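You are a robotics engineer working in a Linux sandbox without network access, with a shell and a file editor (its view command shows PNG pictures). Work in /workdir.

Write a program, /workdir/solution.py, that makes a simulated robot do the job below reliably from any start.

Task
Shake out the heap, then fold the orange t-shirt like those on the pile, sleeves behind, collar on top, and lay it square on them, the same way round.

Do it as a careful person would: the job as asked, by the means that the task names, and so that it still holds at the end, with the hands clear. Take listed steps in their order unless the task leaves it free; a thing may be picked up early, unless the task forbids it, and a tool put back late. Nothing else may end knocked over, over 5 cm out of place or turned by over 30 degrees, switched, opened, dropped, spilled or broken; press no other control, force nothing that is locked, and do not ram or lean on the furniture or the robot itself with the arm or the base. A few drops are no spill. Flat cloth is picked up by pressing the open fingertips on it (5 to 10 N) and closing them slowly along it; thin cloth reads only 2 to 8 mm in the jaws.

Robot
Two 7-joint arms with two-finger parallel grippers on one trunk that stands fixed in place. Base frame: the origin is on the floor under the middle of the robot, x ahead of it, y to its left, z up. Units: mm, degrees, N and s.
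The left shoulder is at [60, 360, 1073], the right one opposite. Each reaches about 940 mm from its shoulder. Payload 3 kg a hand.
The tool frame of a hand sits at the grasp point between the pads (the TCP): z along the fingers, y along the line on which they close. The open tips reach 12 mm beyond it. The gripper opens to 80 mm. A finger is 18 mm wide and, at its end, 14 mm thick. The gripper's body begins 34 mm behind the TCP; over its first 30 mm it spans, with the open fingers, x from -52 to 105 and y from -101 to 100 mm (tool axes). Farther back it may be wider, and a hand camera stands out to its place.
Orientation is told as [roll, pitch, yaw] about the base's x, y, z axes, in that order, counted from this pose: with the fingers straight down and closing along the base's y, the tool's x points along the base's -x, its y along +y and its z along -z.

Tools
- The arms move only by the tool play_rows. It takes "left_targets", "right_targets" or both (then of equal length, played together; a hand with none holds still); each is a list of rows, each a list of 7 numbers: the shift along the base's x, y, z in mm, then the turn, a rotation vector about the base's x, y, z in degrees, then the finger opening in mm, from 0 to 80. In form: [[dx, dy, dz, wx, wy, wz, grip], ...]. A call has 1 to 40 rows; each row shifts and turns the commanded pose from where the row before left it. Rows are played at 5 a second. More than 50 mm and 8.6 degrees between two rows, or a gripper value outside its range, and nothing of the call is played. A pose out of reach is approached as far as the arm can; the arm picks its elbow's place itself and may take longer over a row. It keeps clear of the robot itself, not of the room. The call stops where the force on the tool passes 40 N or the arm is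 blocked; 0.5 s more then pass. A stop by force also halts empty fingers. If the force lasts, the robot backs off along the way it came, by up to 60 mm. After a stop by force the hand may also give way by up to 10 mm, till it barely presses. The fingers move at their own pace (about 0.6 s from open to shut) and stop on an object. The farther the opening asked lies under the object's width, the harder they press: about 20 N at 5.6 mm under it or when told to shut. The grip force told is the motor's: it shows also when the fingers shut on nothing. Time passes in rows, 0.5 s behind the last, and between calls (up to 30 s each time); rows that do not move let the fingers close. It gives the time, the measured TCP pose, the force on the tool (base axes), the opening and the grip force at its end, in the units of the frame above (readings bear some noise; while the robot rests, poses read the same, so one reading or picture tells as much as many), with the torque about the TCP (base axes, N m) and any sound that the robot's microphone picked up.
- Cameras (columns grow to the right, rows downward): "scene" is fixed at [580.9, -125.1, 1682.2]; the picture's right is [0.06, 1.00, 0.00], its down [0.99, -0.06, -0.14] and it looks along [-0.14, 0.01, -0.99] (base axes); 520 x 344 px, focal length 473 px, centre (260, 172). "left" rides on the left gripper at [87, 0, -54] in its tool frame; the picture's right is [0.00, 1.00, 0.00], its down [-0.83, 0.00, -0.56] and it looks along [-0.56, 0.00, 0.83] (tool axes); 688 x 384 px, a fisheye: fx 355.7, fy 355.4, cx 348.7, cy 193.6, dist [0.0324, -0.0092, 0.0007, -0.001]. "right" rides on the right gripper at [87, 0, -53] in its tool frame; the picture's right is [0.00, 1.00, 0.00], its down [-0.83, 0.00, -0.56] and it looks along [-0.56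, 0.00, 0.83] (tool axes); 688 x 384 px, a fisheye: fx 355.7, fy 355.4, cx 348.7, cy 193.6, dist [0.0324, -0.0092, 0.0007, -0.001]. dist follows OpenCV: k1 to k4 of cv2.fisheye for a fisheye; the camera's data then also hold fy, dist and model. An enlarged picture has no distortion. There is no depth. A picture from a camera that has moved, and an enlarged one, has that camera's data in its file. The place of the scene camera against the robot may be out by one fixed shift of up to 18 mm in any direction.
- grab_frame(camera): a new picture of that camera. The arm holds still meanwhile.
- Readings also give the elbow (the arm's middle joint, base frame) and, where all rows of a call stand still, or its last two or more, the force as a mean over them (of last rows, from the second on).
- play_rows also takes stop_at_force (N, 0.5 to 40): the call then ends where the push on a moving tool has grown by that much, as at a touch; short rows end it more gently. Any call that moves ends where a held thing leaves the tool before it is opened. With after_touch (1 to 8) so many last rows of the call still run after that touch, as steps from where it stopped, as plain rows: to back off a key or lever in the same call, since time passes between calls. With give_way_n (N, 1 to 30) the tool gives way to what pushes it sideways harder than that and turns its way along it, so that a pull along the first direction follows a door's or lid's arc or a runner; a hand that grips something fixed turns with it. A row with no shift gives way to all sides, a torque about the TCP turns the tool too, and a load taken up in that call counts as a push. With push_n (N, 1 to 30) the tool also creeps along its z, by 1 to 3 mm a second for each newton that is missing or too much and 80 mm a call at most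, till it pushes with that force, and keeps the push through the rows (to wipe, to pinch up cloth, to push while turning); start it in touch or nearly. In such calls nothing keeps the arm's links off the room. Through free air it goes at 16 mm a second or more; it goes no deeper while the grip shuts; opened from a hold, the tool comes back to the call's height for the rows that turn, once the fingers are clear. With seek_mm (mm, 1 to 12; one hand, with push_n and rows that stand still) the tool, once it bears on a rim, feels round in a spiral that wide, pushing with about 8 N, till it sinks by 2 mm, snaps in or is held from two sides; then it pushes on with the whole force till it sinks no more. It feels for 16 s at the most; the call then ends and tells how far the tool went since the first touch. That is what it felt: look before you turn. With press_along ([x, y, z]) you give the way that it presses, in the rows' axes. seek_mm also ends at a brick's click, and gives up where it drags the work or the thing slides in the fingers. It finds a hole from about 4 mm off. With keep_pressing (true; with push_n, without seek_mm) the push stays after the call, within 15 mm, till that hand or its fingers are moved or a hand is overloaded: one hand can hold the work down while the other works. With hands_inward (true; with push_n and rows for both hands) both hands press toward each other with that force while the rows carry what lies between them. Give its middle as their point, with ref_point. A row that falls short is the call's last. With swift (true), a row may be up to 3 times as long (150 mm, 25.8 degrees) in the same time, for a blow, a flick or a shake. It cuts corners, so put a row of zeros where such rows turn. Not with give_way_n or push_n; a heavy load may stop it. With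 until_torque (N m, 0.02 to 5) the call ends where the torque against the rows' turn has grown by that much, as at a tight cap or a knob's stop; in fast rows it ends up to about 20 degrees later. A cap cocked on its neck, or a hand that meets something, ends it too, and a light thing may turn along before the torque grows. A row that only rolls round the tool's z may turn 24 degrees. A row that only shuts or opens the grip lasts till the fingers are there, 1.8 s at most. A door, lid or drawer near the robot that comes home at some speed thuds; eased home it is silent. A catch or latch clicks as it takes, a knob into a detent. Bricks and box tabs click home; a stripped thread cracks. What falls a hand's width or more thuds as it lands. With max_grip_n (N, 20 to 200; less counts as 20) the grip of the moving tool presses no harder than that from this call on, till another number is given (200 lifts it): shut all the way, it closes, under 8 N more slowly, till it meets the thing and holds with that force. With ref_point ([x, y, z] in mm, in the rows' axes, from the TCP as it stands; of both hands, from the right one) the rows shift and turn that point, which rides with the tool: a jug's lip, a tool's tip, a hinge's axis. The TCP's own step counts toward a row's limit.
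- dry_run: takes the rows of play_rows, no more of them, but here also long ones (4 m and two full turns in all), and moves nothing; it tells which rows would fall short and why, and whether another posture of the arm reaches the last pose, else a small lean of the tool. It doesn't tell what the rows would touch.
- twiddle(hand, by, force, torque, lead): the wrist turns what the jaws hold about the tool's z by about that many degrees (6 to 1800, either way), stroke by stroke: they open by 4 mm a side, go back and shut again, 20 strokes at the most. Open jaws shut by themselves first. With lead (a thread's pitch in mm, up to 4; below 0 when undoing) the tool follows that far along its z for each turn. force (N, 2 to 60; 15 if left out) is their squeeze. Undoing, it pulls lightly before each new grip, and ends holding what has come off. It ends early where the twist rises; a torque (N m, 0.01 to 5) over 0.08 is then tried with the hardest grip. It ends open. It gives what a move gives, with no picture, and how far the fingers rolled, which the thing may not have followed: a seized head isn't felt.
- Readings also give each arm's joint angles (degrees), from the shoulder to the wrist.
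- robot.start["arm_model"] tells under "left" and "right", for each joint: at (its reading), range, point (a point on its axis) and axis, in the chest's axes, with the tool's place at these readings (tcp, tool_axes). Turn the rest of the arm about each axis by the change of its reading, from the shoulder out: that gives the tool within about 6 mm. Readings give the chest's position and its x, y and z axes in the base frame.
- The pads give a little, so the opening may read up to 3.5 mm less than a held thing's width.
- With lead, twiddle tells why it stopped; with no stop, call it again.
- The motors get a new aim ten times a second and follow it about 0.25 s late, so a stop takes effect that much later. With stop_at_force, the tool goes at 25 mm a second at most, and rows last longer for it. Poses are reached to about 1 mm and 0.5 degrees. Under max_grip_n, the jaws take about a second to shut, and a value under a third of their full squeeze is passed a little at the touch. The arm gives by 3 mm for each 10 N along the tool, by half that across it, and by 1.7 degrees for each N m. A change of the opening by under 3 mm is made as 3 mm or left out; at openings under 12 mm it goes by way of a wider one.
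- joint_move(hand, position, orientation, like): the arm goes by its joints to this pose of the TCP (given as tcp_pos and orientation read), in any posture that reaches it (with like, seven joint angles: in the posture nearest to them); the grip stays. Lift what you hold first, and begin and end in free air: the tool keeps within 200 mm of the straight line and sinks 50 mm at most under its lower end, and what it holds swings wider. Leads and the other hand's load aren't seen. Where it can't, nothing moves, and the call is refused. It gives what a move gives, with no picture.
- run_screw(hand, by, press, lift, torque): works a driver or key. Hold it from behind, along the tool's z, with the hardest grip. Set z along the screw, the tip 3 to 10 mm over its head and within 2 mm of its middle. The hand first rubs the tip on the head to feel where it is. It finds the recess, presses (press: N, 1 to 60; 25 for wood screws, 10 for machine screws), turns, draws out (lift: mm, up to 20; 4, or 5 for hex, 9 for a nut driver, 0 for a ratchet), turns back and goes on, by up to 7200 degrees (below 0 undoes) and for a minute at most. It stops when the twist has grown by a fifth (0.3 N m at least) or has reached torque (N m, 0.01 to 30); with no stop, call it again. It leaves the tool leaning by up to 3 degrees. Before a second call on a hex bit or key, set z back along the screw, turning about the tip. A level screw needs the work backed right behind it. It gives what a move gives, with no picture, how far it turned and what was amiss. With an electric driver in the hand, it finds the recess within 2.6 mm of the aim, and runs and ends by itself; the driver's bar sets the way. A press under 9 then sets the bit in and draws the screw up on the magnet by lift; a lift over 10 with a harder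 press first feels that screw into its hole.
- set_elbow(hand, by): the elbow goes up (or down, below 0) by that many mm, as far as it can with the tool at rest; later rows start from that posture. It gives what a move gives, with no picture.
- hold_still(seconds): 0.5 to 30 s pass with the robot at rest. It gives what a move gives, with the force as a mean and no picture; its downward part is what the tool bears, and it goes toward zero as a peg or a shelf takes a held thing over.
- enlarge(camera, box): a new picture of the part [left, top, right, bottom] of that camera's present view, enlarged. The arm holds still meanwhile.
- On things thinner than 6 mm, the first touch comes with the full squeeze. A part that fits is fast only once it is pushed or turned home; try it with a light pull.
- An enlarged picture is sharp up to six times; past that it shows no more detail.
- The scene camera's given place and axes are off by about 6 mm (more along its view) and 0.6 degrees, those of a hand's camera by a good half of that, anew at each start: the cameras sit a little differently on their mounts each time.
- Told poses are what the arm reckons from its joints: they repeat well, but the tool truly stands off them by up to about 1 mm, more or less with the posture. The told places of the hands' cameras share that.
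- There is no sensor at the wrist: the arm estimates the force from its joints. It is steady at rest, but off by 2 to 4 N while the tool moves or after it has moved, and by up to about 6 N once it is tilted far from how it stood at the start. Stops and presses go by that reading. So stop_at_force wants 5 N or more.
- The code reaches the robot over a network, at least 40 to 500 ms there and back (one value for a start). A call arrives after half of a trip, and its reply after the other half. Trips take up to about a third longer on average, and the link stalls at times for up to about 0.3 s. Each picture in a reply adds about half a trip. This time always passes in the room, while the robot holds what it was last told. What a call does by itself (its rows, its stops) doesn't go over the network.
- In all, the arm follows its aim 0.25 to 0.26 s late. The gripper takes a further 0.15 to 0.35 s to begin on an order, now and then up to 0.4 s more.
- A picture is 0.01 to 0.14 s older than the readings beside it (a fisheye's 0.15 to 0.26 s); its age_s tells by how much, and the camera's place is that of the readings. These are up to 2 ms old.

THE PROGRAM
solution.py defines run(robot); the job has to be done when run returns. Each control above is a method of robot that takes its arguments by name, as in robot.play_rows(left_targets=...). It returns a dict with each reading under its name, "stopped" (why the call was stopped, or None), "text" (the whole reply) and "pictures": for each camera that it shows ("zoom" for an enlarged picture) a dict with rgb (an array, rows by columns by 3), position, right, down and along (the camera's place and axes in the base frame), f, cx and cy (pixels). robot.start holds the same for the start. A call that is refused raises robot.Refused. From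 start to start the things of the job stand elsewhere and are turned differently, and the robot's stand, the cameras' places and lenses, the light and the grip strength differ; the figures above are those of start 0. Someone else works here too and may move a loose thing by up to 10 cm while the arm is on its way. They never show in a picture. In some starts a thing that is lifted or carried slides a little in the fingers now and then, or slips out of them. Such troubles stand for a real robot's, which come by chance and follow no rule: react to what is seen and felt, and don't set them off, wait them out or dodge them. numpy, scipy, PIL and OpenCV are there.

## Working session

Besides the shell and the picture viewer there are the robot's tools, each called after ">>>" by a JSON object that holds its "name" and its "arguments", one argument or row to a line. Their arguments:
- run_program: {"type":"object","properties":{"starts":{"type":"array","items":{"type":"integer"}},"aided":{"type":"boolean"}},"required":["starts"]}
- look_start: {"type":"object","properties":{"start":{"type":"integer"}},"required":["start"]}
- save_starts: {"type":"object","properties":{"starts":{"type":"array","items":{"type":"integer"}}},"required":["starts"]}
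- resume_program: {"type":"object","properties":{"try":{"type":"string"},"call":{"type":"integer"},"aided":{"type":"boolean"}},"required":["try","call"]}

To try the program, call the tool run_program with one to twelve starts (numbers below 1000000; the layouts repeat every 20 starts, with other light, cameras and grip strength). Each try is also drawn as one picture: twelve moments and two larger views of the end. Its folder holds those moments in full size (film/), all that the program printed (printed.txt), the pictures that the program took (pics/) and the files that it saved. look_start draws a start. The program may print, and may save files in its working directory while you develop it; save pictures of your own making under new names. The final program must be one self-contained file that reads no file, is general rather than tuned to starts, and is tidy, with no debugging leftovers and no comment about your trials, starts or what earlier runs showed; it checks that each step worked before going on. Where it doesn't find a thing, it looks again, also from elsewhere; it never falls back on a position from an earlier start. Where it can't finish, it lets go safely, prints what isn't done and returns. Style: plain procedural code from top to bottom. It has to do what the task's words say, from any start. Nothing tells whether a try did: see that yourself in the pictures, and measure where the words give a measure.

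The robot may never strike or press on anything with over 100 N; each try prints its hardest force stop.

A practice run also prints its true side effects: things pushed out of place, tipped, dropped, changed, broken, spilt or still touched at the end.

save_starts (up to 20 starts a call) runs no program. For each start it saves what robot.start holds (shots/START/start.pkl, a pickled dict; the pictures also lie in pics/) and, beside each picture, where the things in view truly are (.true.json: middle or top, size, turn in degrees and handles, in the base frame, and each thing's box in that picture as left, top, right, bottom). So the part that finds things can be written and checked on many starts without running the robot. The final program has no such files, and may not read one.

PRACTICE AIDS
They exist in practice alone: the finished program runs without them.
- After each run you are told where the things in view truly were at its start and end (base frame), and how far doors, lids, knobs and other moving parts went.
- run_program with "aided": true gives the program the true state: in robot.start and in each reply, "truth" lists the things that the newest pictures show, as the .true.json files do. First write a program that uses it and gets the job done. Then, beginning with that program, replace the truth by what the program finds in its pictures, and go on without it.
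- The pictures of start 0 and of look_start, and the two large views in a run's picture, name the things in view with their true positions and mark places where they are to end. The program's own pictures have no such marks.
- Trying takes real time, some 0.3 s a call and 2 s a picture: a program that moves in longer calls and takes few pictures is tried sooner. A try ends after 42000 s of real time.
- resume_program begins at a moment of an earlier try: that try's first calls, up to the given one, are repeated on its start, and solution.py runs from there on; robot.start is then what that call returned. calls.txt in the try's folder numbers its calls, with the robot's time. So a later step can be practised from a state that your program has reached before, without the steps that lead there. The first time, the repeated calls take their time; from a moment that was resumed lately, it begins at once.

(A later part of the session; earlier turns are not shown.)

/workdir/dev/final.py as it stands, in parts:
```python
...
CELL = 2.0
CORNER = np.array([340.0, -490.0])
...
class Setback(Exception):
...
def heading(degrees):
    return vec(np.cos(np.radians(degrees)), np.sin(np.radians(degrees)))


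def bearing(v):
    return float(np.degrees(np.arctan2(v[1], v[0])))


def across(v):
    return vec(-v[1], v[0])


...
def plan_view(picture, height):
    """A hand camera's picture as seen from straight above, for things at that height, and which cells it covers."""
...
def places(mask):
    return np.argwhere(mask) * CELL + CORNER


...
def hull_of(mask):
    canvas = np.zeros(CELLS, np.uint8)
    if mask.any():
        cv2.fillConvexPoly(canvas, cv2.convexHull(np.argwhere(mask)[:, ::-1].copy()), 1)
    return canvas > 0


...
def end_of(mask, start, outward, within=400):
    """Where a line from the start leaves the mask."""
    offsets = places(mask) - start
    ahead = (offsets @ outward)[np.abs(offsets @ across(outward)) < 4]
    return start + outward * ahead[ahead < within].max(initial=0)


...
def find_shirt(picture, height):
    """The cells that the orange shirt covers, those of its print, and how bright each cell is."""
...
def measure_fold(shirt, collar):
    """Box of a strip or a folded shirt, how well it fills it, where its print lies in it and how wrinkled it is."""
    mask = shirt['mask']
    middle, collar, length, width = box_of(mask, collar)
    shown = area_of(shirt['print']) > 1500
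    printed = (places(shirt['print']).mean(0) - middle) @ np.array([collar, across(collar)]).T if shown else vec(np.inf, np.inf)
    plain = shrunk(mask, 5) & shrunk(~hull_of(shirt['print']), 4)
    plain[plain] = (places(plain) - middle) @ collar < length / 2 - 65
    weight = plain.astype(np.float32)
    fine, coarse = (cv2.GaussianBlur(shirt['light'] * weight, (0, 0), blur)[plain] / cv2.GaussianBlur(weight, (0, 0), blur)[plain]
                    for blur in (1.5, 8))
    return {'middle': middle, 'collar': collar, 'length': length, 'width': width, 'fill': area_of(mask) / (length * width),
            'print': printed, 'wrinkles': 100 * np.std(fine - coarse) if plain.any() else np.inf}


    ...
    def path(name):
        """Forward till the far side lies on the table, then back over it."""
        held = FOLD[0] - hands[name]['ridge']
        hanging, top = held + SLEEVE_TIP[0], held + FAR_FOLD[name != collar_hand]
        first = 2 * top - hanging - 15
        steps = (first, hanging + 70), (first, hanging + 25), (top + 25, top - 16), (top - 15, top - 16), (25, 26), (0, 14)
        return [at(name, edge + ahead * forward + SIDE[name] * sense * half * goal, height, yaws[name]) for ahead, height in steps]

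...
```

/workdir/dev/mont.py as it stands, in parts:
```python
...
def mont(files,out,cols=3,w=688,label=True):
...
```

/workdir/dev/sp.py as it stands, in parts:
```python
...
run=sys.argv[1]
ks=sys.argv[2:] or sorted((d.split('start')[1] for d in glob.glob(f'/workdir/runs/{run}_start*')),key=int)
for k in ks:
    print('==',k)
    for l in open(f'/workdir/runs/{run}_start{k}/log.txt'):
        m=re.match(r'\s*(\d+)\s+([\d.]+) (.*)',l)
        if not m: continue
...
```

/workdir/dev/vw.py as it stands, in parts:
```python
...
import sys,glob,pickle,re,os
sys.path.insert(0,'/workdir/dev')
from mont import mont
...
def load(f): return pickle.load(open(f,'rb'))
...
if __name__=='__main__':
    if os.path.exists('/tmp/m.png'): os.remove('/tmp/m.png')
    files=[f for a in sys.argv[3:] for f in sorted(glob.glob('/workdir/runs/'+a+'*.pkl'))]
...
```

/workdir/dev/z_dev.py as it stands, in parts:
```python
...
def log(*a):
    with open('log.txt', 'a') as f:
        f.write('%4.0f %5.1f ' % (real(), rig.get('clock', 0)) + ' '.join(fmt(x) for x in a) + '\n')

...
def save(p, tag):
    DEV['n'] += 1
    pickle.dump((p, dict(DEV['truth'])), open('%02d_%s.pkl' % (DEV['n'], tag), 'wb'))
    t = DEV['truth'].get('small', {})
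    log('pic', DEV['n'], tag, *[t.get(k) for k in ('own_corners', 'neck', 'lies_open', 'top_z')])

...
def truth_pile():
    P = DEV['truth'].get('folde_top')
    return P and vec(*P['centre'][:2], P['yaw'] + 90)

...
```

```bash
cd /workdir; cat > dev/fl.py <<'E'
"""flow: python3 dev/fl.py run [starts]"""
import sys,re,glob
run=sys.argv[1]
ks=sys.argv[2:] or sorted((d.split('start')[1] for d in glob.glob(f'/workdir/runs/{run}_start*')),key=int)
for k in ks:
    out=[]
    for l in open(f'/workdir/runs/{run}_start{k}/log.txt'):
        m=re.match(r'\s*(\d+)\s+([\d.]+) (.*)',l)
        if not m: continue
        t=m.group(3); w=t.split(); c=int(float(m.group(2)))
        if w[0]=='STAGE' and w[1] not in('back','half','pile'): out.append(w[1].upper()+':%d'%c)
        elif w[0]=='pic' and w[2] in('spread','strip'): out.append('#%s(%s)'%(w[1],w[-2][:4]))
        elif w[0]=='pic' and w[2]=='heap': out.append('r')
        elif w[0]=='lie': out.append('m'+w[2][:4])
        elif w[0]=='line': out.append('d'+w[2][:4])
        elif w[0] in('strip','packet'): out.append('{%s %s}'%(w[0][0],' '.join(w[4:]).replace('.0','')))
        elif w[0]=='on': out.append('on'+w[1]+w[2])
        elif w[0]=='variant': out.append('V'+w[1].replace('.0',''))
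        elif w[0]=='felt': out.append('f'+w[1])
        elif w[0]=='PINCH' and w[1] in('half','off'): out.append('P'+''.join(w[5:]))
        elif w[0] in('SETBACK','STOP'): out.append(' '.join(w[:2])[:40])
    print('==',k,' '.join(out))
E
python3 dev/fl.py 016
```

```text
== 20 f-1.0 f-1.6 V[15,15,0] m3.9 HEAP:20 r #3(0.64) m0.05 SIDE:61 #4(0.86) m0.05 d0.84 d1.8 SIDES:87 #5(0.53) {s 434 189 fill 0.970 wr 2.5 boat [62,14] top 764} f39.8 P[l,8.1][r,6.9] {p 219 203 fill 0.891 wr 2 boat [-41,6] top 822} on[-8,4]0 OFF:175 P[l,7.8] V[15,3,3] m4.6 HEAP:224 r r #19(0.61) m0.10 SIDE:303 #20(0.83) m0.04 d0.37 d1.2 SIDES:329 #21(0.56) {s 435 200 fill 0.960 wr 1.9 boat [61,4] top 765} f38.0 P[l,6.6][r,6.9] {p 222 209 fill 0.913 wr 2.5 boat [-41,5] top 821} on[-5,13]0
== 21 f-2.0 f-1.2 V[11,7,2] m4.3 HEAP:21 r #3(0.57) m0.08 SIDE:73 #4(0.76) m0.12 d2.2 d1.4 SIDE:102 #5(0.81) m0.04 d1.6 d0.78 SIDES:131 #6(0.52) {s 430 197 fill 0.919 wr 3.8 boat [70,0] top 774} RELAY:161 SIDE:161 #7(0.66) m0.04 d2.0 d1.2 d1.2 SIDE:193 #8(0.81) m0.05 d0.70 d2.8 SIDES:221 #9(0.52) {s 438 183 fill 0.951 wr 3.2 boat [62,18] top 770} RELAY:249 SIDE:249 #10(0.73) m0.03 d2.2 d0.38 SIDES:275 #11(0.52) {s 428 188 fill 0.953 wr 3.5 boat [57,11] top 766} RELAY:305 SIDE:305 #12(0.69) m0.02 d1.7 d0.78 SIDES:331 #13(0.52) {s 428 187 fill 0.947 wr 3 boat [57,-1] top 773} f37.8 P[l,6.2][r,7.3] {p 228 202 fill 0.905 wr 3.8 boat [-43,-2] top 818} on[-3,13]1
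== 22 f-1.6 f-1.8 V[15,15,0] m4.1 HEAP:21 r #3(0.66) m0.06 SIDE:73 STOP press_and_close<pinch<lay_flat #4(0.86) m0.04 d0.64 d2.2 SIDES:100 #5(0.54) {s 430 191 fill 0.969 wr 1.6 boat [60,15] top 762} f41.2 P[l,7.2][r,8.1] {p 223 207 fill 0.886 wr 2 boat [-43,14] top 818} on[10,-1]3 OFF:197 P[l,8.8] V[15,3,3] m6.2 HEAP:249 r r #19(0.68) m0.07 SIDE:342 #20(0.75) m0.06 d0.70 d1.7 SIDES:371 #21(0.54) {s 426 196 fill 0.956 wr 1.8 boat [60,-6] top 767} f41.0 P[l,7.0][r,6.1] {p 219 218 fill 0.907 wr 2.2 boat [-46,-4] top 820} on[11,2]2
== 23 f-1.9 f-1.9 V[15,15,0] m4.0 HEAP:20 r #3(0.70) m0.05 SIDE:71 #4(0.88) m0.04 d0.55 d2.0 SIDES:97 #5(0.52) {s 434 184 fill 0.972 wr 2.2 boat [63,22] top 764} RELAY:125 SIDE:125 #6(0.78) m0.03 d1.8 d0.70 SIDES:151 #7(0.54) {s 433 190 fill 0.976 wr 3.4 boat [65,-5] top 765} RELAY:191 SIDE:191 #8(0.70) m0.04 d1.5 d0.82 SIDES:218 #9(0.52) {s 432 186 fill 0.961 wr 3.6 boat [62,-11] top 764} RELAY:255 SIDE:255 #10(0.69) m0.04 d1.5 d0.86 SIDES:282 #11(0.55) {s 433 196 fill 0.969 wr 2.9 boat [61,-16] top 768} f41.1 P[l,7.0][r,7.8] {p 227 210 fill 0.902 wr 2.7 boat [-34,-26] top 819} on[-2,4]-3
== 25 f-1.7 f-1.4 V[11,7,2] m3.8 HEAP:20 r r #4(0.55) m0.08 SIDE:92 #5(0.87) m0.03 d0.61 d1.6 SIDE:117 #6(0.81) m0.03 d0.70 d1.7 SIDES:145 #7(0.55) {s 431 201 fill 0.946 wr 1.9 boat [61,-6] top 768} f41.6 P[l,7.4][r,7.0] {p 225 216 fill 0.902 wr 3.2 boat [-42,-10] top 824} on[8,5]-2 OFF:242 P[l,7.0] V[15,15,0] m4.6 HEAP:293 r r #21(0.63) m0.06 SIDE:363 #22(0.61) m0.19 d2.3 d2.1 d2.1 SIDE:388 STOP glide<lay_flat<work_on SETBACK a m4.7 HEAP:420 r r #26(0.70) m0.06 HEAP:492 r r SETBACK its
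== 27 f-1.8 f-1.6 V[15,15,0] m3.7 HEAP:22 r r #4(0.59) m0.06 HEAP:104 r #6(0.65) m0.08 SIDE:149 #7(0.84) m0.05 d1.4 d0.57 SIDES:185 #8(0.50) {s 429 185 fill 0.920 wr 2.8 boat [60,-21] top 766} RELAY:214 SIDE:214 #9(0.76) m0.05 d0.64 d1.5 SIDES:240 #10(0.52) {s 432 187 fill 0.943 wr 2.6 boat [62,14] top 762} f41.6 P[l,7.5][r,8.5] {p 214 199 fill 0.896 wr 1.9 boat [-34,10] top 819} on[16,10]1 STOP glide<slide_pile<push_pile_home SETBACK a
== 29 f-1.9 f-1.5 V[11,7,2] m4.3 HEAP:20 r #3(0.55) m0.11 SIDE:62 #4(0.69) m0.20 d2.5 SIDE:95 #5(0.66) m0.04 d2.0 SIDE:129 #6(0.83) m0.02 d0.83 d1.6 SIDE:156 #7(0.78) m0.02 d0.66 d1.7 SIDES:190 #8(0.55) {s 433 196 fill 0.963 wr 3.9 boat [62,-5] top 766} RELAY:230 SIDE:230 #9(0.72) m0.03 d1.8 d0.96 SIDES:256 #10(0.52) {s 430 194 fill 0.927 wr 6.9 boat [61,-29] top 770} RELAY:293 SIDE:293 #11(0.65) m0.02 d2.0 d0.88 SIDES:318 #12(0.52) {s 430 190 fill 0.941 wr 4.9 boat [66,-32] top 768} RELAY:350 SIDE:350 #13(0.63) m0.03 d1.9 d1.0 d1.0 SIDE:378 #14(0.84) m0.04 d0.57 d2.1 SIDES:413 #15(0.52) {s 430 188 fill 0.949 wr 4.2 boat [62,1] top 765} RELAY:441 SIDE:441 #16(0.72) m0.03 d1.7 d0.53 SIDES:465 SETBACK its
== 31 f-1.3 f-1.7 V[15,15,0] m3.8 HEAP:21 r #3(0.61) m0.08 SIDE:66 #4(0.62) m0.19 d2.1 d1.6 d1.6 SIDE:94 #5(0.83) m0.05 d0.68 d2.4 SIDES:122 #6(0.54) {s 434 191 fill 0.958 wr 1.9 boat [58,21] top 765} RELAY:149 SIDE:149 #7(0.80) m0.03 d1.7 d0.59 SIDES:178 #8(0.53) {s 431 187 fill 0.971 wr 3.1 boat [57,-6] top 763} RELAY:210 SIDE:210 #9(0.72) m0.07 d1.8 d2.1 d2.1 SIDE:238 #10(0.69) m0.17 d1.8 d1.7 d1.8 SIDE:269 #11(0.75) m0.06 d1.9 d0.95 SIDES:295 #12(0.55) {s 421 204 fill 0.941 wr 3.8 boat [62,-5] top 775} RELAY:327 SIDE:327 #13(0.70) m0.10 d1.5 d1.5 d1.5 SIDE:353 #14(0.69) m0.15 d5.7 d1.7 d5.7 SIDE:383 #15(0.73) m0.10 d2.3 d1.6 d1.6 SIDE:413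 #16(0.71) m0.14 d1.7 d1.9 HEAP:441 r r r r SETBACK the r m0.97 HEAP:559 r r r SETBACK its
== 32 f-1.1 f-2.0 V[15,3,3] m4.0 HEAP:21 r #3(0.69) m0.05 SIDE:68 #4(0.87) m0.04 d0.58 d2.4 SIDES:95 #5(0.52) {s 432 188 fill 0.965 wr 3.9 boat [61,16] top 764} RELAY:122 SIDE:122 #6(0.78) m0.03 d1.7 d0.59 SIDES:148 #7(0.53) {s 433 186 fill 0.967 wr 3.9 boat [60,-7] top 762} RELAY:180 SIDE:180 #8(0.69) m0.05 d1.4 d0.75 SIDES:205 #9(0.52) {s 433 183 fill 0.973 wr 4 boat [59,-11] top 763} RELAY:237 SIDE:237 #10(0.69) m0.04 d1.5 d0.66 SIDES:262 #11(0.53) {s 433 188 fill 0.968 wr 3.3 boat [59,-11] top 771} f37.9 P[l,6.2][r,7.4] {p 225 198 fill 0.937 wr 3.9 boat [-44,-13] top 818} on[-6,4]3
== 33 f-1.9 f-2.4 V[15,15,0] m3.8 HEAP:19 r r #4(0.51) m0.14 HEAP:100 r r #7(0.54) m0.08 SIDE:180 #8(0.38) m0.96 HEAP:223 r #10(0.68) m0.08 SIDE:269 #11(0.83) m0.04 d2.4 d0.85 SIDES:314 #12(0.45) {s 449 163 fill 0.838 wr 2.6 boat [inf,inf] top 777} RELAY:340 SIDE:340 #13(0.78) m0.05 d1.7 d1.0 SIDE:383 #14(0.72) m0.07 d2.8 d0.94 SIDES:417 #15(0.56) {s 419 221 fill 0.905 wr 2.4 boat [58,35] top 778} RELAY:442 SIDE:442 #16(0.71) m0.05 d1.0 d1.6 d1.0 SIDE:467 SETBACK its
== 34 f-2.2 f-2.3 V[15,15,0] m4.2 HEAP:20 r #3(0.68) m0.05 SIDE:66 #4(0.86) m0.04 d0.58 d2.4 SIDES:91 #5(0.52) {s 431 180 fill 0.959 wr 2.8 boat [60,21] top 762} RELAY:120 SIDE:120 #6(0.78) m0.02 d1.8 d0.62 SIDES:144 #7(0.52) {s 429 185 fill 0.952 wr 2.2 boat [62,-8] top 766} f40.9 P[l,6.5][r,7.8] {p 218 191 fill 0.897 wr 4.1 boat [-37,-11] top 824} on[0,17]5 OFF:240 P[l,12.6] V[15,3,3] m4.7 HEAP:290 r r r #22(0.46) m0.63 HEAP:390 r r r #26(0.56) m0.14 HEAP:486 r r SETBACK its
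== 37 f-1.5 f-1.5 V[11,7,2] m4.0 HEAP:20 r r #4(0.64) m0.05 SIDE:90 #5(0.70) m0.15 d1.4 d2.8 d1.4 SIDE:116 #6(0.87) m0.03 d2.3 d0.66 SIDES:144 #7(0.52) {s 428 186 fill 0.942 wr 1.8 boat [59,-18] top 764} RELAY:170 SIDE:170 #8(0.78) m0.03 d0.64 d1.7 SIDES:195 #9(0.54) {s 429 184 fill 0.975 wr 1.6 boat [59,9] top 760} f37.6 P[l,3.2][r,7.8] P[l,7.8] {p 227 206 fill 0.908 wr 2.2 boat [-48,17] top 818} on[-1,0]6
```

```bash
cd /workdir; for k in 20 21 22 23 25 27 32 34 37; do grep -E "^ *[0-9]+ +[0-9.]+ (strip|packet|true|variant|STAGE back)" runs/016_start$k/log.txt | cut -c12- | awk -v k=$k '/^strip/{s=$3" W"$6" boat"$12; m=1; next} /^true/&&m==1{s=s" n"$3" "$4; m=0} /^packet/&&s!=""{p="W"$6" boat"$12; m=2; next} /^true/&&m==2{print k,v,s,"\n        ->",p,"n"$3,$4; m=0; s=""} /^variant/{v=$2}' | sed 's/\.0//g'; done; A=""; for k in 20 21 22 23 25 27 32 34 37; do A="$A 016_start$k/*_slant"; done; cat > /tmp/v.py <<'E'
import sys,glob; sys.path.insert(0,'/workdir/dev')
from vw import *
T=[]
for f in sorted(glob.glob('/workdir/runs/%s_start*/*_placed.pkl'%sys.argv[1])):
    p,t=load(f); P=t['folde_top']; c=np.array(P['centre'][:2]); 
    im=plan_view(p,796)[0].astype(np.uint8)[...,::-1].copy()
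    w=heading(P['yaw']+90)
    cv2.polylines(im,[np.int32(((np.array([c+a*106*w+b*88*across(w) for a,b in((1,1),(1,-1),(-1,-1),(-1,1))])-CORNER)/CELL)[:,::-1]*16)],True,(255,255,255),1,cv2.LINE_AA,shift=4)
    i,j=((c-CORNER)/CELL); M=cv2.getRotationMatrix2D((float(j),float(i)),180-(P['yaw']+90),2); M[:,2]+=np.array([160-j,160-i])
    im=cv2.warpAffine(im,M,(320,320)); cv2.putText(im,f.split('start')[1][:5],(3,14),0,0.5,(0,0,0),1); T.append(im)
    s=sorted(g for g in glob.glob(os.path.dirname(f)+'/*_slant_left.pkl') if g>f)
    if s: T.append(cv2.resize(load(s[0])[0]['rgb'][40:360,200:520,::-1],(320,320))[::-1,::-1].copy())
mont(T,'/tmp/m.png',6,320)
E
cp /tmp/v.py dev/vp.py; python3 dev/vp.py 016
```

```text
20 [15,15,0] -59 W189 boat[62,14] n[207,4] [[-215,6],[-212,-50],[116,25],[115,-61]] 
        -> W203 boat[-41,6] n[104,8] [[74,17],[77,-48],[40,6],[61,-2]]
20 [15,3,3] 60 W200 boat[61,4] n[207,19] [[-212,32],[-214,-42],[132,30],[113,-32]] 
        -> W209 boat[-41,5] n[104,29] [[74,24],[87,-58],[54,9],[56,-5]]
21 [11,7,2] -61 W187 boat[57,-1] n[214,-6] [[-209,57],[-196,-35],[104,67],[138,-33]] 
        -> W202 boat[-43,-2] n[113,-13] [[69,31],[73,-41],[52,-8],[60,-25]]
22 [15,15,0] -59 W191 boat[60,15] n[213,6] [[-206,8],[-213,-50],[126,30],[118,-48]] 
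        -> W207 boat[-43,14] n[107,6] [[64,5],[82,-55],[44,12],[55,-14]]
22 [15,3,3] 61 W196 boat[60,-6] n[210,8] [[-204,33],[-210,-51],[136,34],[100,-25]] 
        -> W218 boat[-46,-4] n[105,20] [[70,42],[75,-94],[49,15],[62,21]]
23 [15,15,0] -59 W196 boat[61,-16] n[215,-15] [[-202,63],[-207,-31],[121,68],[142,-19]] 
        -> W210 boat[-34,-26] n[120,-21] [[54,63],[91,-44],[47,26],[71,18]]
25 [11,7,2] 62 W201 boat[61,-6] n[214,7] [[-212,51],[-208,-53],[134,22],[89,-30]] 
        -> W216 boat[-42,-10] n[109,2] [[59,50],[75,-64],[46,18],[29,21]]
27 [15,15,0] 60 W187 boat[62,14] n[213,16] [[-209,28],[-215,-46],[131,37],[109,-53]] 
        -> W199 boat[-34,10] n[103,14] [[85,60],[65,-59],[42,33],[49,-19]]
32 [15,3,3] -60 W188 boat[59,-11] n[208,-7] [[-219,64],[-206,-37],[109,61],[129,-31]] 
        -> W198 boat[-44,-13] n[109,-18] [[73,37],[89,-33],[22,11],[51,-23]]
34 [15,15,0] -61 W185 boat[62,-8] n[210,-6] [[-217,61],[-209,-26],[120,85],[117,-19]] 
        -> W191 boat[-37,-11] n[103,-23] [[60,52],[89,-43],[24,11],[47,-28]]
37 [11,7,2] 60 W184 boat[59,9] n[213,16] [[-209,23],[-213,-40],[133,37],[116,-54]] 
        -> W206 boat[-48,17] n[107,12] [[85,30],[94,-63],[43,32],[43,-41]]
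```

View /tmp/m.png

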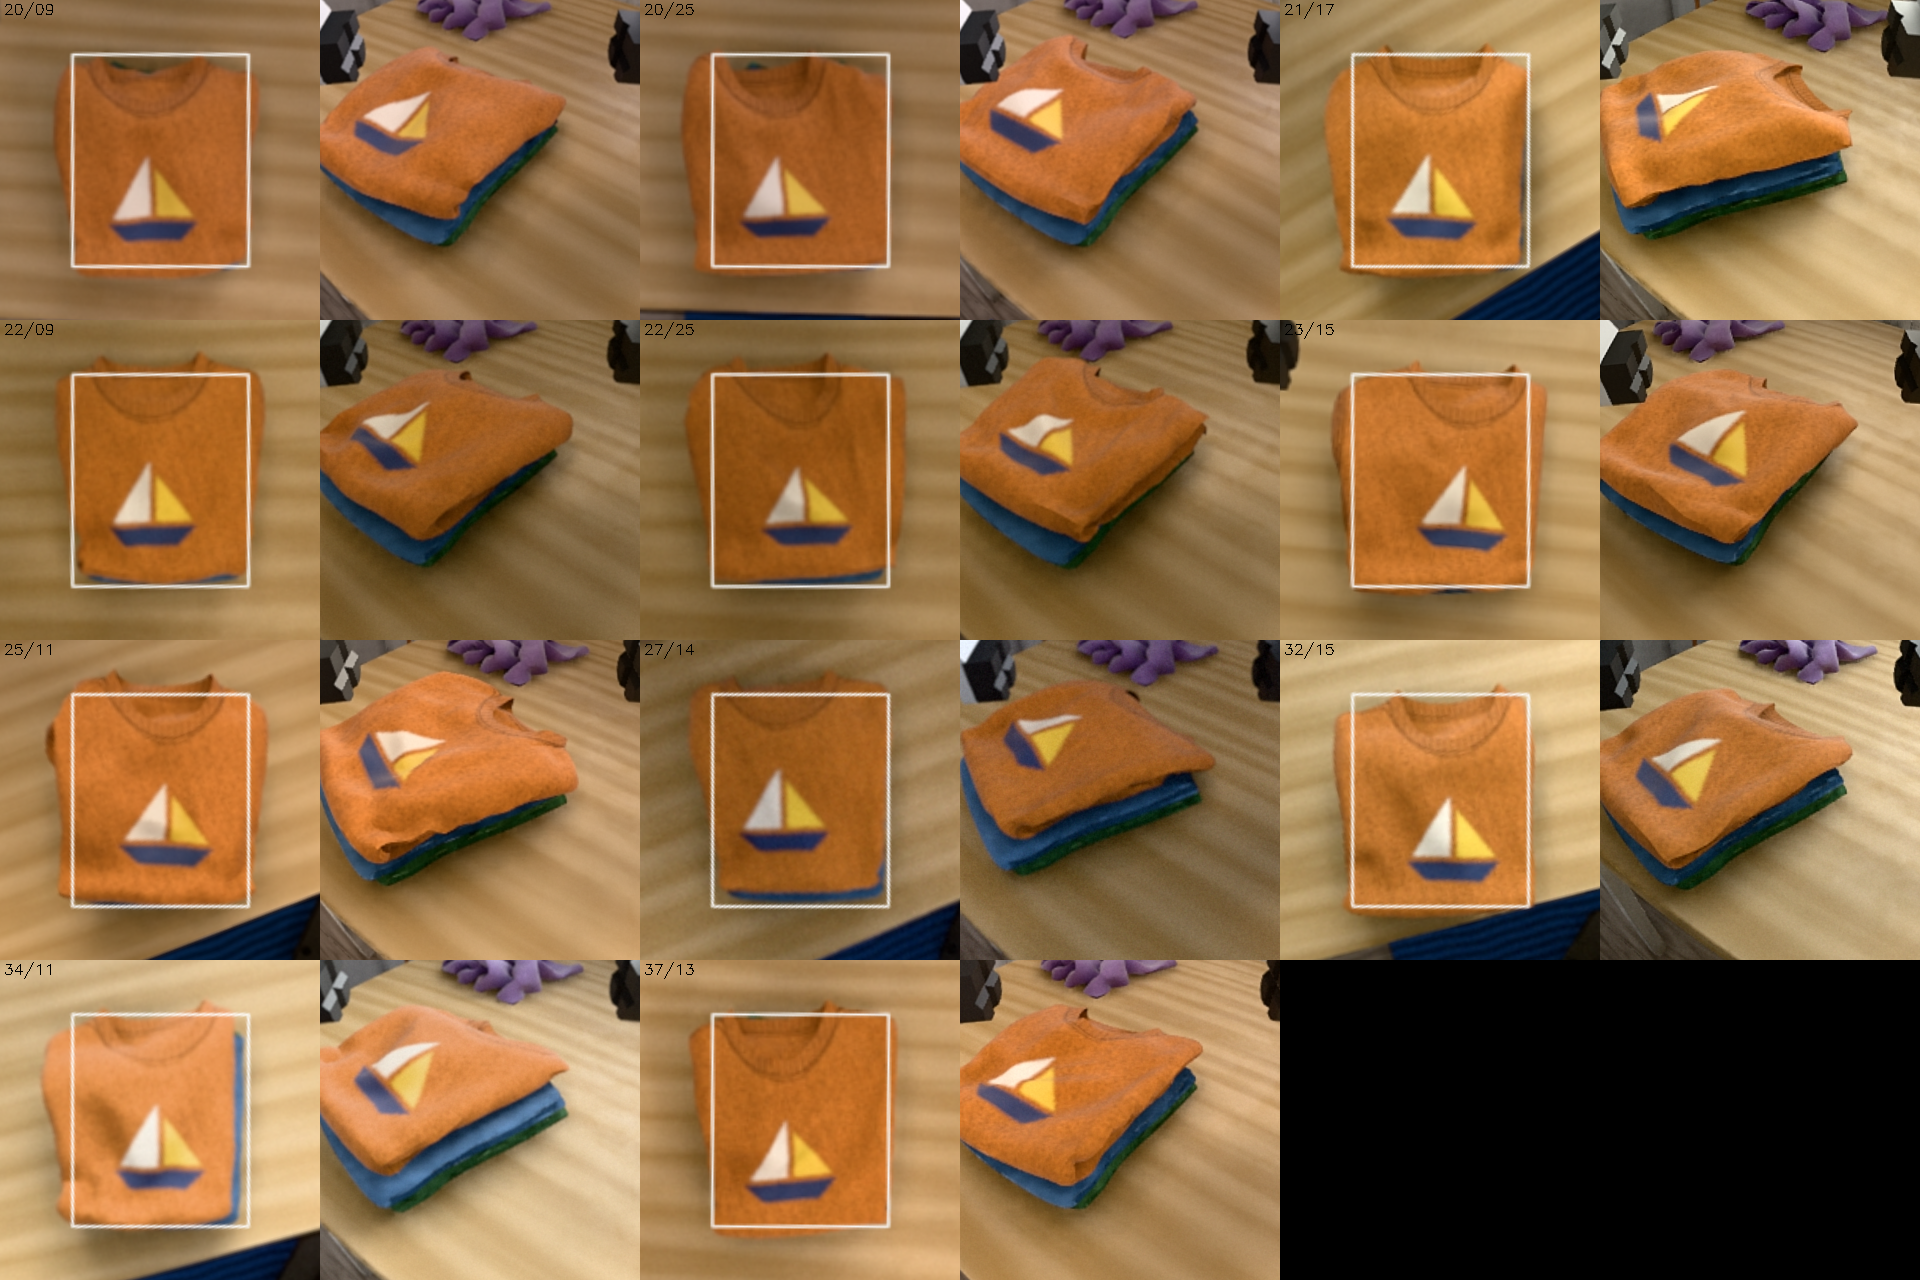

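```bash
cd /workdir; cat > dev/cal.py <<'E'
import glob,pickle,re,sys,numpy as np,cv2
G={}; exec(open('/workdir/dev/final.py').read(),G); globals().update({k:v for k,v in G.items() if not k.startswith('__')})
for run in sys.argv[1:]:
  for d in sorted(glob.glob(f'/workdir/runs/{run}_start*')):
    L=open(d+'/log.txt').read().split('\n'); kind='lay'; far=''
    for i,l in enumerate(L):
        if 'STAGE relay' in l: kind='rel0'
        elif re.search('STAGE side$',l): kind='relay' if kind=='rel0' else 'lay'
        if ' variant ' in l and run=='015': far=l.split()[-1]
        if 'PINCH sides' in l: gaps=re.findall(r',([\d.]+)\]',l)
        if 'glide<fold_sides' in l and ' R [' in l: H=[np.array(eval(x))[:2] for x in re.findall(r'[LR] (\[[^\]]*\])',l)]
        m=re.search(r' pic (\d+) strip',l)
        if m:
            p,T=pickle.load(open(f'{d}/{int(m.group(1)):02d}_strip.pkl','rb')); t=T['small']
            s=find_shirt(p,750); neck=np.array(t['neck'][:2]); f=measure_fold(s,neck-places(s['mask']).mean(0))
            c=f['collar']; o=across(c); mid=f['middle']
            if (np.mean(H,0)-mid)@o<0: o=-o      # toward held edge
            ed=lambda a:[(end_of(s['mask'],mid+a*c,q)-mid)@q for q in (o,-o)]
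            e1,e2,e3=ed(165),ed(60),ed(-195)
            n=(neck-mid)@o
            hull=places(hull_of(s['print']))
            low=hull[(hull-mid)@c<np.percentile((hull-mid)@c,25)] if len(hull) else np.zeros((1,2))
            b=(np.percentile((low-mid)@o,[1,99])).mean()
            hc=sorted((np.array(t['own_corners'])[:2,:2]-mid)@o)[::-1]; sl=sorted((np.array(t['own_corners'])[2:,:2]-mid)@o)[::-1]
            print(d.split('/')[-1].replace('_start','/').ljust(6),m.group(1).rjust(2),kind.ljust(5),'hd%+3.0f'%bearing(c),'away' if o[0]>0 else 'near','u collar %3.0f %3.0f  boat %3.0f %3.0f  hemW %3.0f flaps %3.0f %3.0f'%(e1[0]-n,e1[1]+n,e2[0]-b,e2[1]+b,sum(e3),e3[0]-hc[0],e3[1]+hc[1]),'hand',np.round([e2[0]-(h-mid)@o for h in (H if c[1]>0 else H[::-1])]).astype(int),'g',*(gaps if len(gaps)<2 else gaps),'top',int(t['top_z']),'fill %.3f wr %.1f'%(f['fill'],f['wrinkles']),far)
E
python3 dev/cal.py 015 016 | sort -k5,5 -k3,3 -s | sed 's/u collar/uc/; s/fill //'
```

```text
015/0  41 lay   hd+61 away uc  95 110  boat  75 139  hemW 197 flaps  28  29 hand [26 34] g 5.0 4.5 top 776 0.943 wr 3.2 [120,100]
015/1  13 lay   hd+60 away uc  91  91  boat  87  97  hemW 187 flaps  51  60 hand [12 13] g 3.6 4.9 top 762 0.964 wr 1.8 [120,100]
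015/10 29 lay   hd-60 away uc 108  75  boat  89  97  hemW 179 flaps  29  45 hand [17 18] g 4.6 4.6 top 773 0.939 wr 3.4 [105,95]
015/17 18 lay   hd+58 away uc 105  75  boat  84 105  hemW 188 flaps  42  59 hand [31 20] g 5.3 4.2 top 770 0.959 wr 2.3 [105,95]
015/18 14 lay   hd+60 away uc 107  82  boat  98  88  hemW 191 flaps  36  58 hand [17 14] g 5.1 3.4 top 762 0.949 wr 2.1 [112,98]
015/4  22 lay   hd-60 away uc  97  89  boat  86 102  hemW 168 flaps  48  40 hand [9 8] g 3.8 3.2 top 769 0.925 wr 4.0 [112,98]
015/6  19 lay   hd+62 away uc 100  73  boat  96  88  hemW 190 flaps  51  60 hand [ 9 23] g 4.5 3.8 top 775 0.947 wr 2.4 [112,105]
016/20 21 lay   hd+60 away uc 118  73  boat 101  97  hemW 194 flaps  57  62 hand [32 29] g 3.9 3.3 top 765 0.961 wr 1.9 
016/21  6 lay   hd-61 away uc 112  81  boat 102  96  hemW 163 flaps   3  45 hand [14 18] g 4.4 4.6 top 774 0.919 wr 3.8 
016/22 21 lay   hd+61 away uc 105  83  boat  90 104  hemW 183 flaps  38  60 hand [22 27] g 5.7 3.5 top 767 0.957 wr 1.8 
016/25  7 lay   hd+62 away uc 107  71  boat  89 102  hemW 197 flaps  44  48 hand [17 28] g 3.5 3.8 top 768 0.945 wr 1.9 
016/31 12 lay   hd-60 away uc  97  84  boat 108  88  hemW 199 flaps  -8  90 hand [12 11] g 4.0 5.6 top 775 0.940 wr 3.8 
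016/21 11 relay hd-59 away uc  91  95  boat  82 104  hemW 177 flaps  39  46 hand [12  8] g 4.0 4.2 top 766 0.953 wr 3.5 
016/21 13 relay hd-61 away uc 101  86  boat  91  93  hemW 175 flaps  35  48 hand [ 7 12] g 4.4 3.3 top 773 0.947 wr 3.0 
016/23  7 relay hd-60 away uc 102  87  boat  99  85  hemW 187 flaps  41  70 hand [22 22] g 4.0 4.2 top 765 0.976 wr 3.4 
016/23  9 relay hd-59 away uc  96  81  boat 101  76  hemW 187 flaps  39  69 hand [20 12] g 6.5 6.5 top 764 0.961 wr 3.6 
016/23 11 relay hd-59 away uc 114  80  boat 111  79  hemW 197 flaps  37  67 hand [23 21] g 5.8 6.2 top 768 0.970 wr 2.9 
016/27 10 relay hd+60 away uc 108  66  boat 102  70  hemW 189 flaps  48  67 hand [18 23] g 3.1 3.7 top 762 0.943 wr 2.6 
016/29 10 relay hd-59 away uc 108  75  boat 115  62  hemW 190 flaps  10  56 hand [20 16] g 6.1 6.1 top 770 0.927 wr 6.9 
016/29 12 relay hd-60 away uc 117  66  boat 118  63  hemW 179 flaps  17  36 hand [25 26] g 5.4 4.3 top 768 0.941 wr 4.9 
016/31  8 relay hd-60 away uc  87  96  boat 101  81  hemW 183 flaps  29  84 hand [12 12] g 5.2 5.0 top 763 0.971 wr 3.1 
016/32  7 relay hd-59 away uc  98  84  boat 101  80  hemW 183 flaps  36  81 hand [19 16] g 3.5 4.4 top 762 0.967 wr 3.9 
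016/32  9 relay hd-60 away uc  97  84  boat 102  76  hemW 182 flaps  35  78 hand [14 12] g 4.5 4.4 top 763 0.973 wr 4.0 
016/32 11 relay hd-60 away uc  99  87  boat 104  79  hemW 191 flaps  31  59 hand [14 12] g 4.3 4.3 top 771 0.968 wr 3.3 
016/34  7 relay hd-61 away uc  95  81  boat  96  75  hemW 185 flaps  31  67 hand [4 8] g 3.4 3.7 top 766 0.952 wr 2.2 
016/37  9 relay hd+60 away uc 108  75  boat  98  82  hemW 181 flaps  51  67 hand [16 14] g 3.2 4.4 top 760 0.976 wr 1.6 
015/0  11 lay   hd-59 near uc 103  87  boat 106  81  hemW 196 flaps  40  71 hand [23 31] g 4.3 5.0 top 763 0.964 wr 1.7 [112,98]
015/13 24 lay   hd+61 near uc  95  93  boat 111  68  hemW 177 flaps   4  52 hand [12  6] g 3.8 3.8 top 775 0.923 wr 2.9 [112,105]
015/2  11 lay   hd-59 near uc 105  96  boat 110  91  hemW 196 flaps  29  60 hand [29 34] g 4.4 3.6 top 766 0.976 wr 1.5 [120,100]
015/3  11 lay   hd-59 near uc  88  96  boat  97  81  hemW 186 flaps  43  66 hand [17 21] g 4.0 5.6 top 764 0.971 wr 1.9 [105,95]
015/8  16 lay   hd+60 near uc  90 108  boat 104  91  hemW 203 flaps  26  64 hand [12 15] g 4.8 5.3 top 762 0.961 wr 2.2 [120,100]
015/9  21 lay   hd+60 near uc  85 109  boat 101  87  hemW 202 flaps  31  58 hand [11 11] g 4.4 5.5 top 771 0.941 wr 3.1 [112,105]
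016/20  5 lay   hd-59 near uc  98  89  boat 101  82  hemW 181 flaps  44  82 hand [ 5 14] g 3.3 5.4 top 764 0.969 wr 2.5 
016/21  9 lay   hd-60 near uc 114  60  boat 103  74  hemW 180 flaps  44  60 hand [19 23] g 4.6 6.8 top 770 0.951 wr 3.2 
016/22  5 lay   hd-59 near uc 100  88  boat 103  82  hemW 183 flaps  46  80 hand [11 16] g 3.9 3.5 top 762 0.969 wr 1.6 
016/23  5 lay   hd-60 near uc 104  75  boat 110  70  hemW 180 flaps  47  87 hand [16 16] g 5.2 3.5 top 764 0.972 wr 2.2 
016/27  8 lay   hd+61 near uc  97  72  boat  96  69  hemW 188 flaps  40  71 hand [ 1 -3] g 2.4 4.8 top 766 0.920 wr 2.8 
016/29  8 lay   hd-60 near uc  97  95  boat  89 106  hemW 178 flaps  40  53 hand [17 17] g 4.0 3.6 top 766 0.963 wr 3.9 
016/29 15 lay   hd-57 near uc  90  87  boat  91  95  hemW 174 flaps  19  59 hand [ 1 18] g 2.2 5.8 top 765 0.949 wr 4.2 
016/31  6 lay   hd-61 near uc 119  70  boat 108  78  hemW 176 flaps  40  75 hand [26 19] g 3.6 3.2 top 765 0.959 wr 1.9 
016/32  5 lay   hd-60 near uc 103  82  boat 100  77  hemW 187 flaps  48  70 hand [19 20] g 4.2 4.5 top 764 0.965 wr 3.9 
016/33 12 lay   hd+57 near uc  98  67  boat -492 640  hemW 149 flaps  23 105 hand [-13   7] g 2.0 2.4 top 777 0.838 wr 2.6 
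016/33 15 lay   hd+56 near uc 106  96  boat  80 125  hemW 192 flaps  10   9 hand [26 52] g 3.4 4.8 top 778 0.904 wr 2.4 
016/34  5 lay   hd-60 near uc 107  72  boat 105  68  hemW 169 flaps  40  86 hand [17 17] g 4.1 3.4 top 762 0.959 wr 2.8 
016/37  7 lay   hd+60 near uc 102  71  boat 103  68  hemW 196 flaps  39  48 hand [ 9 10] g 4.6 4.2 top 764 0.943 wr 1.7 
```

```bash
cd /workdir; wc -l dev/final.py; ls dev; ls runs | tail -15
```

```text
941 dev/final.py
a_head.py
arms.py
b_see.py
build.sh
c_move.py
cal.py
d_steps.py
e1.py
e10.py
e11.py
e2.py
e3.py
e3g.py
e4.py
e5.py
e6.py
e7.py
e8.py
e9.py
final.py
fl.py
geo.py
lib0.py
log.py
m10.py
m11.py
m4.py
m5.py
m6.py
m7.py
m8.py
mock.py
mont.py
old
old10
old5
old7
old8
p1.py
p2.py
p3.py
p4.py
piles.pkl
sl.py
sp.py
t1.py
vp.py
vw.py
z_dev.py
015_start6
015_start8
015_start9
016_start20
016_start21
016_start22
016_start23
016_start25
016_start27
016_start29
016_start31
016_start32
016_start33
016_start34
016_start37
```

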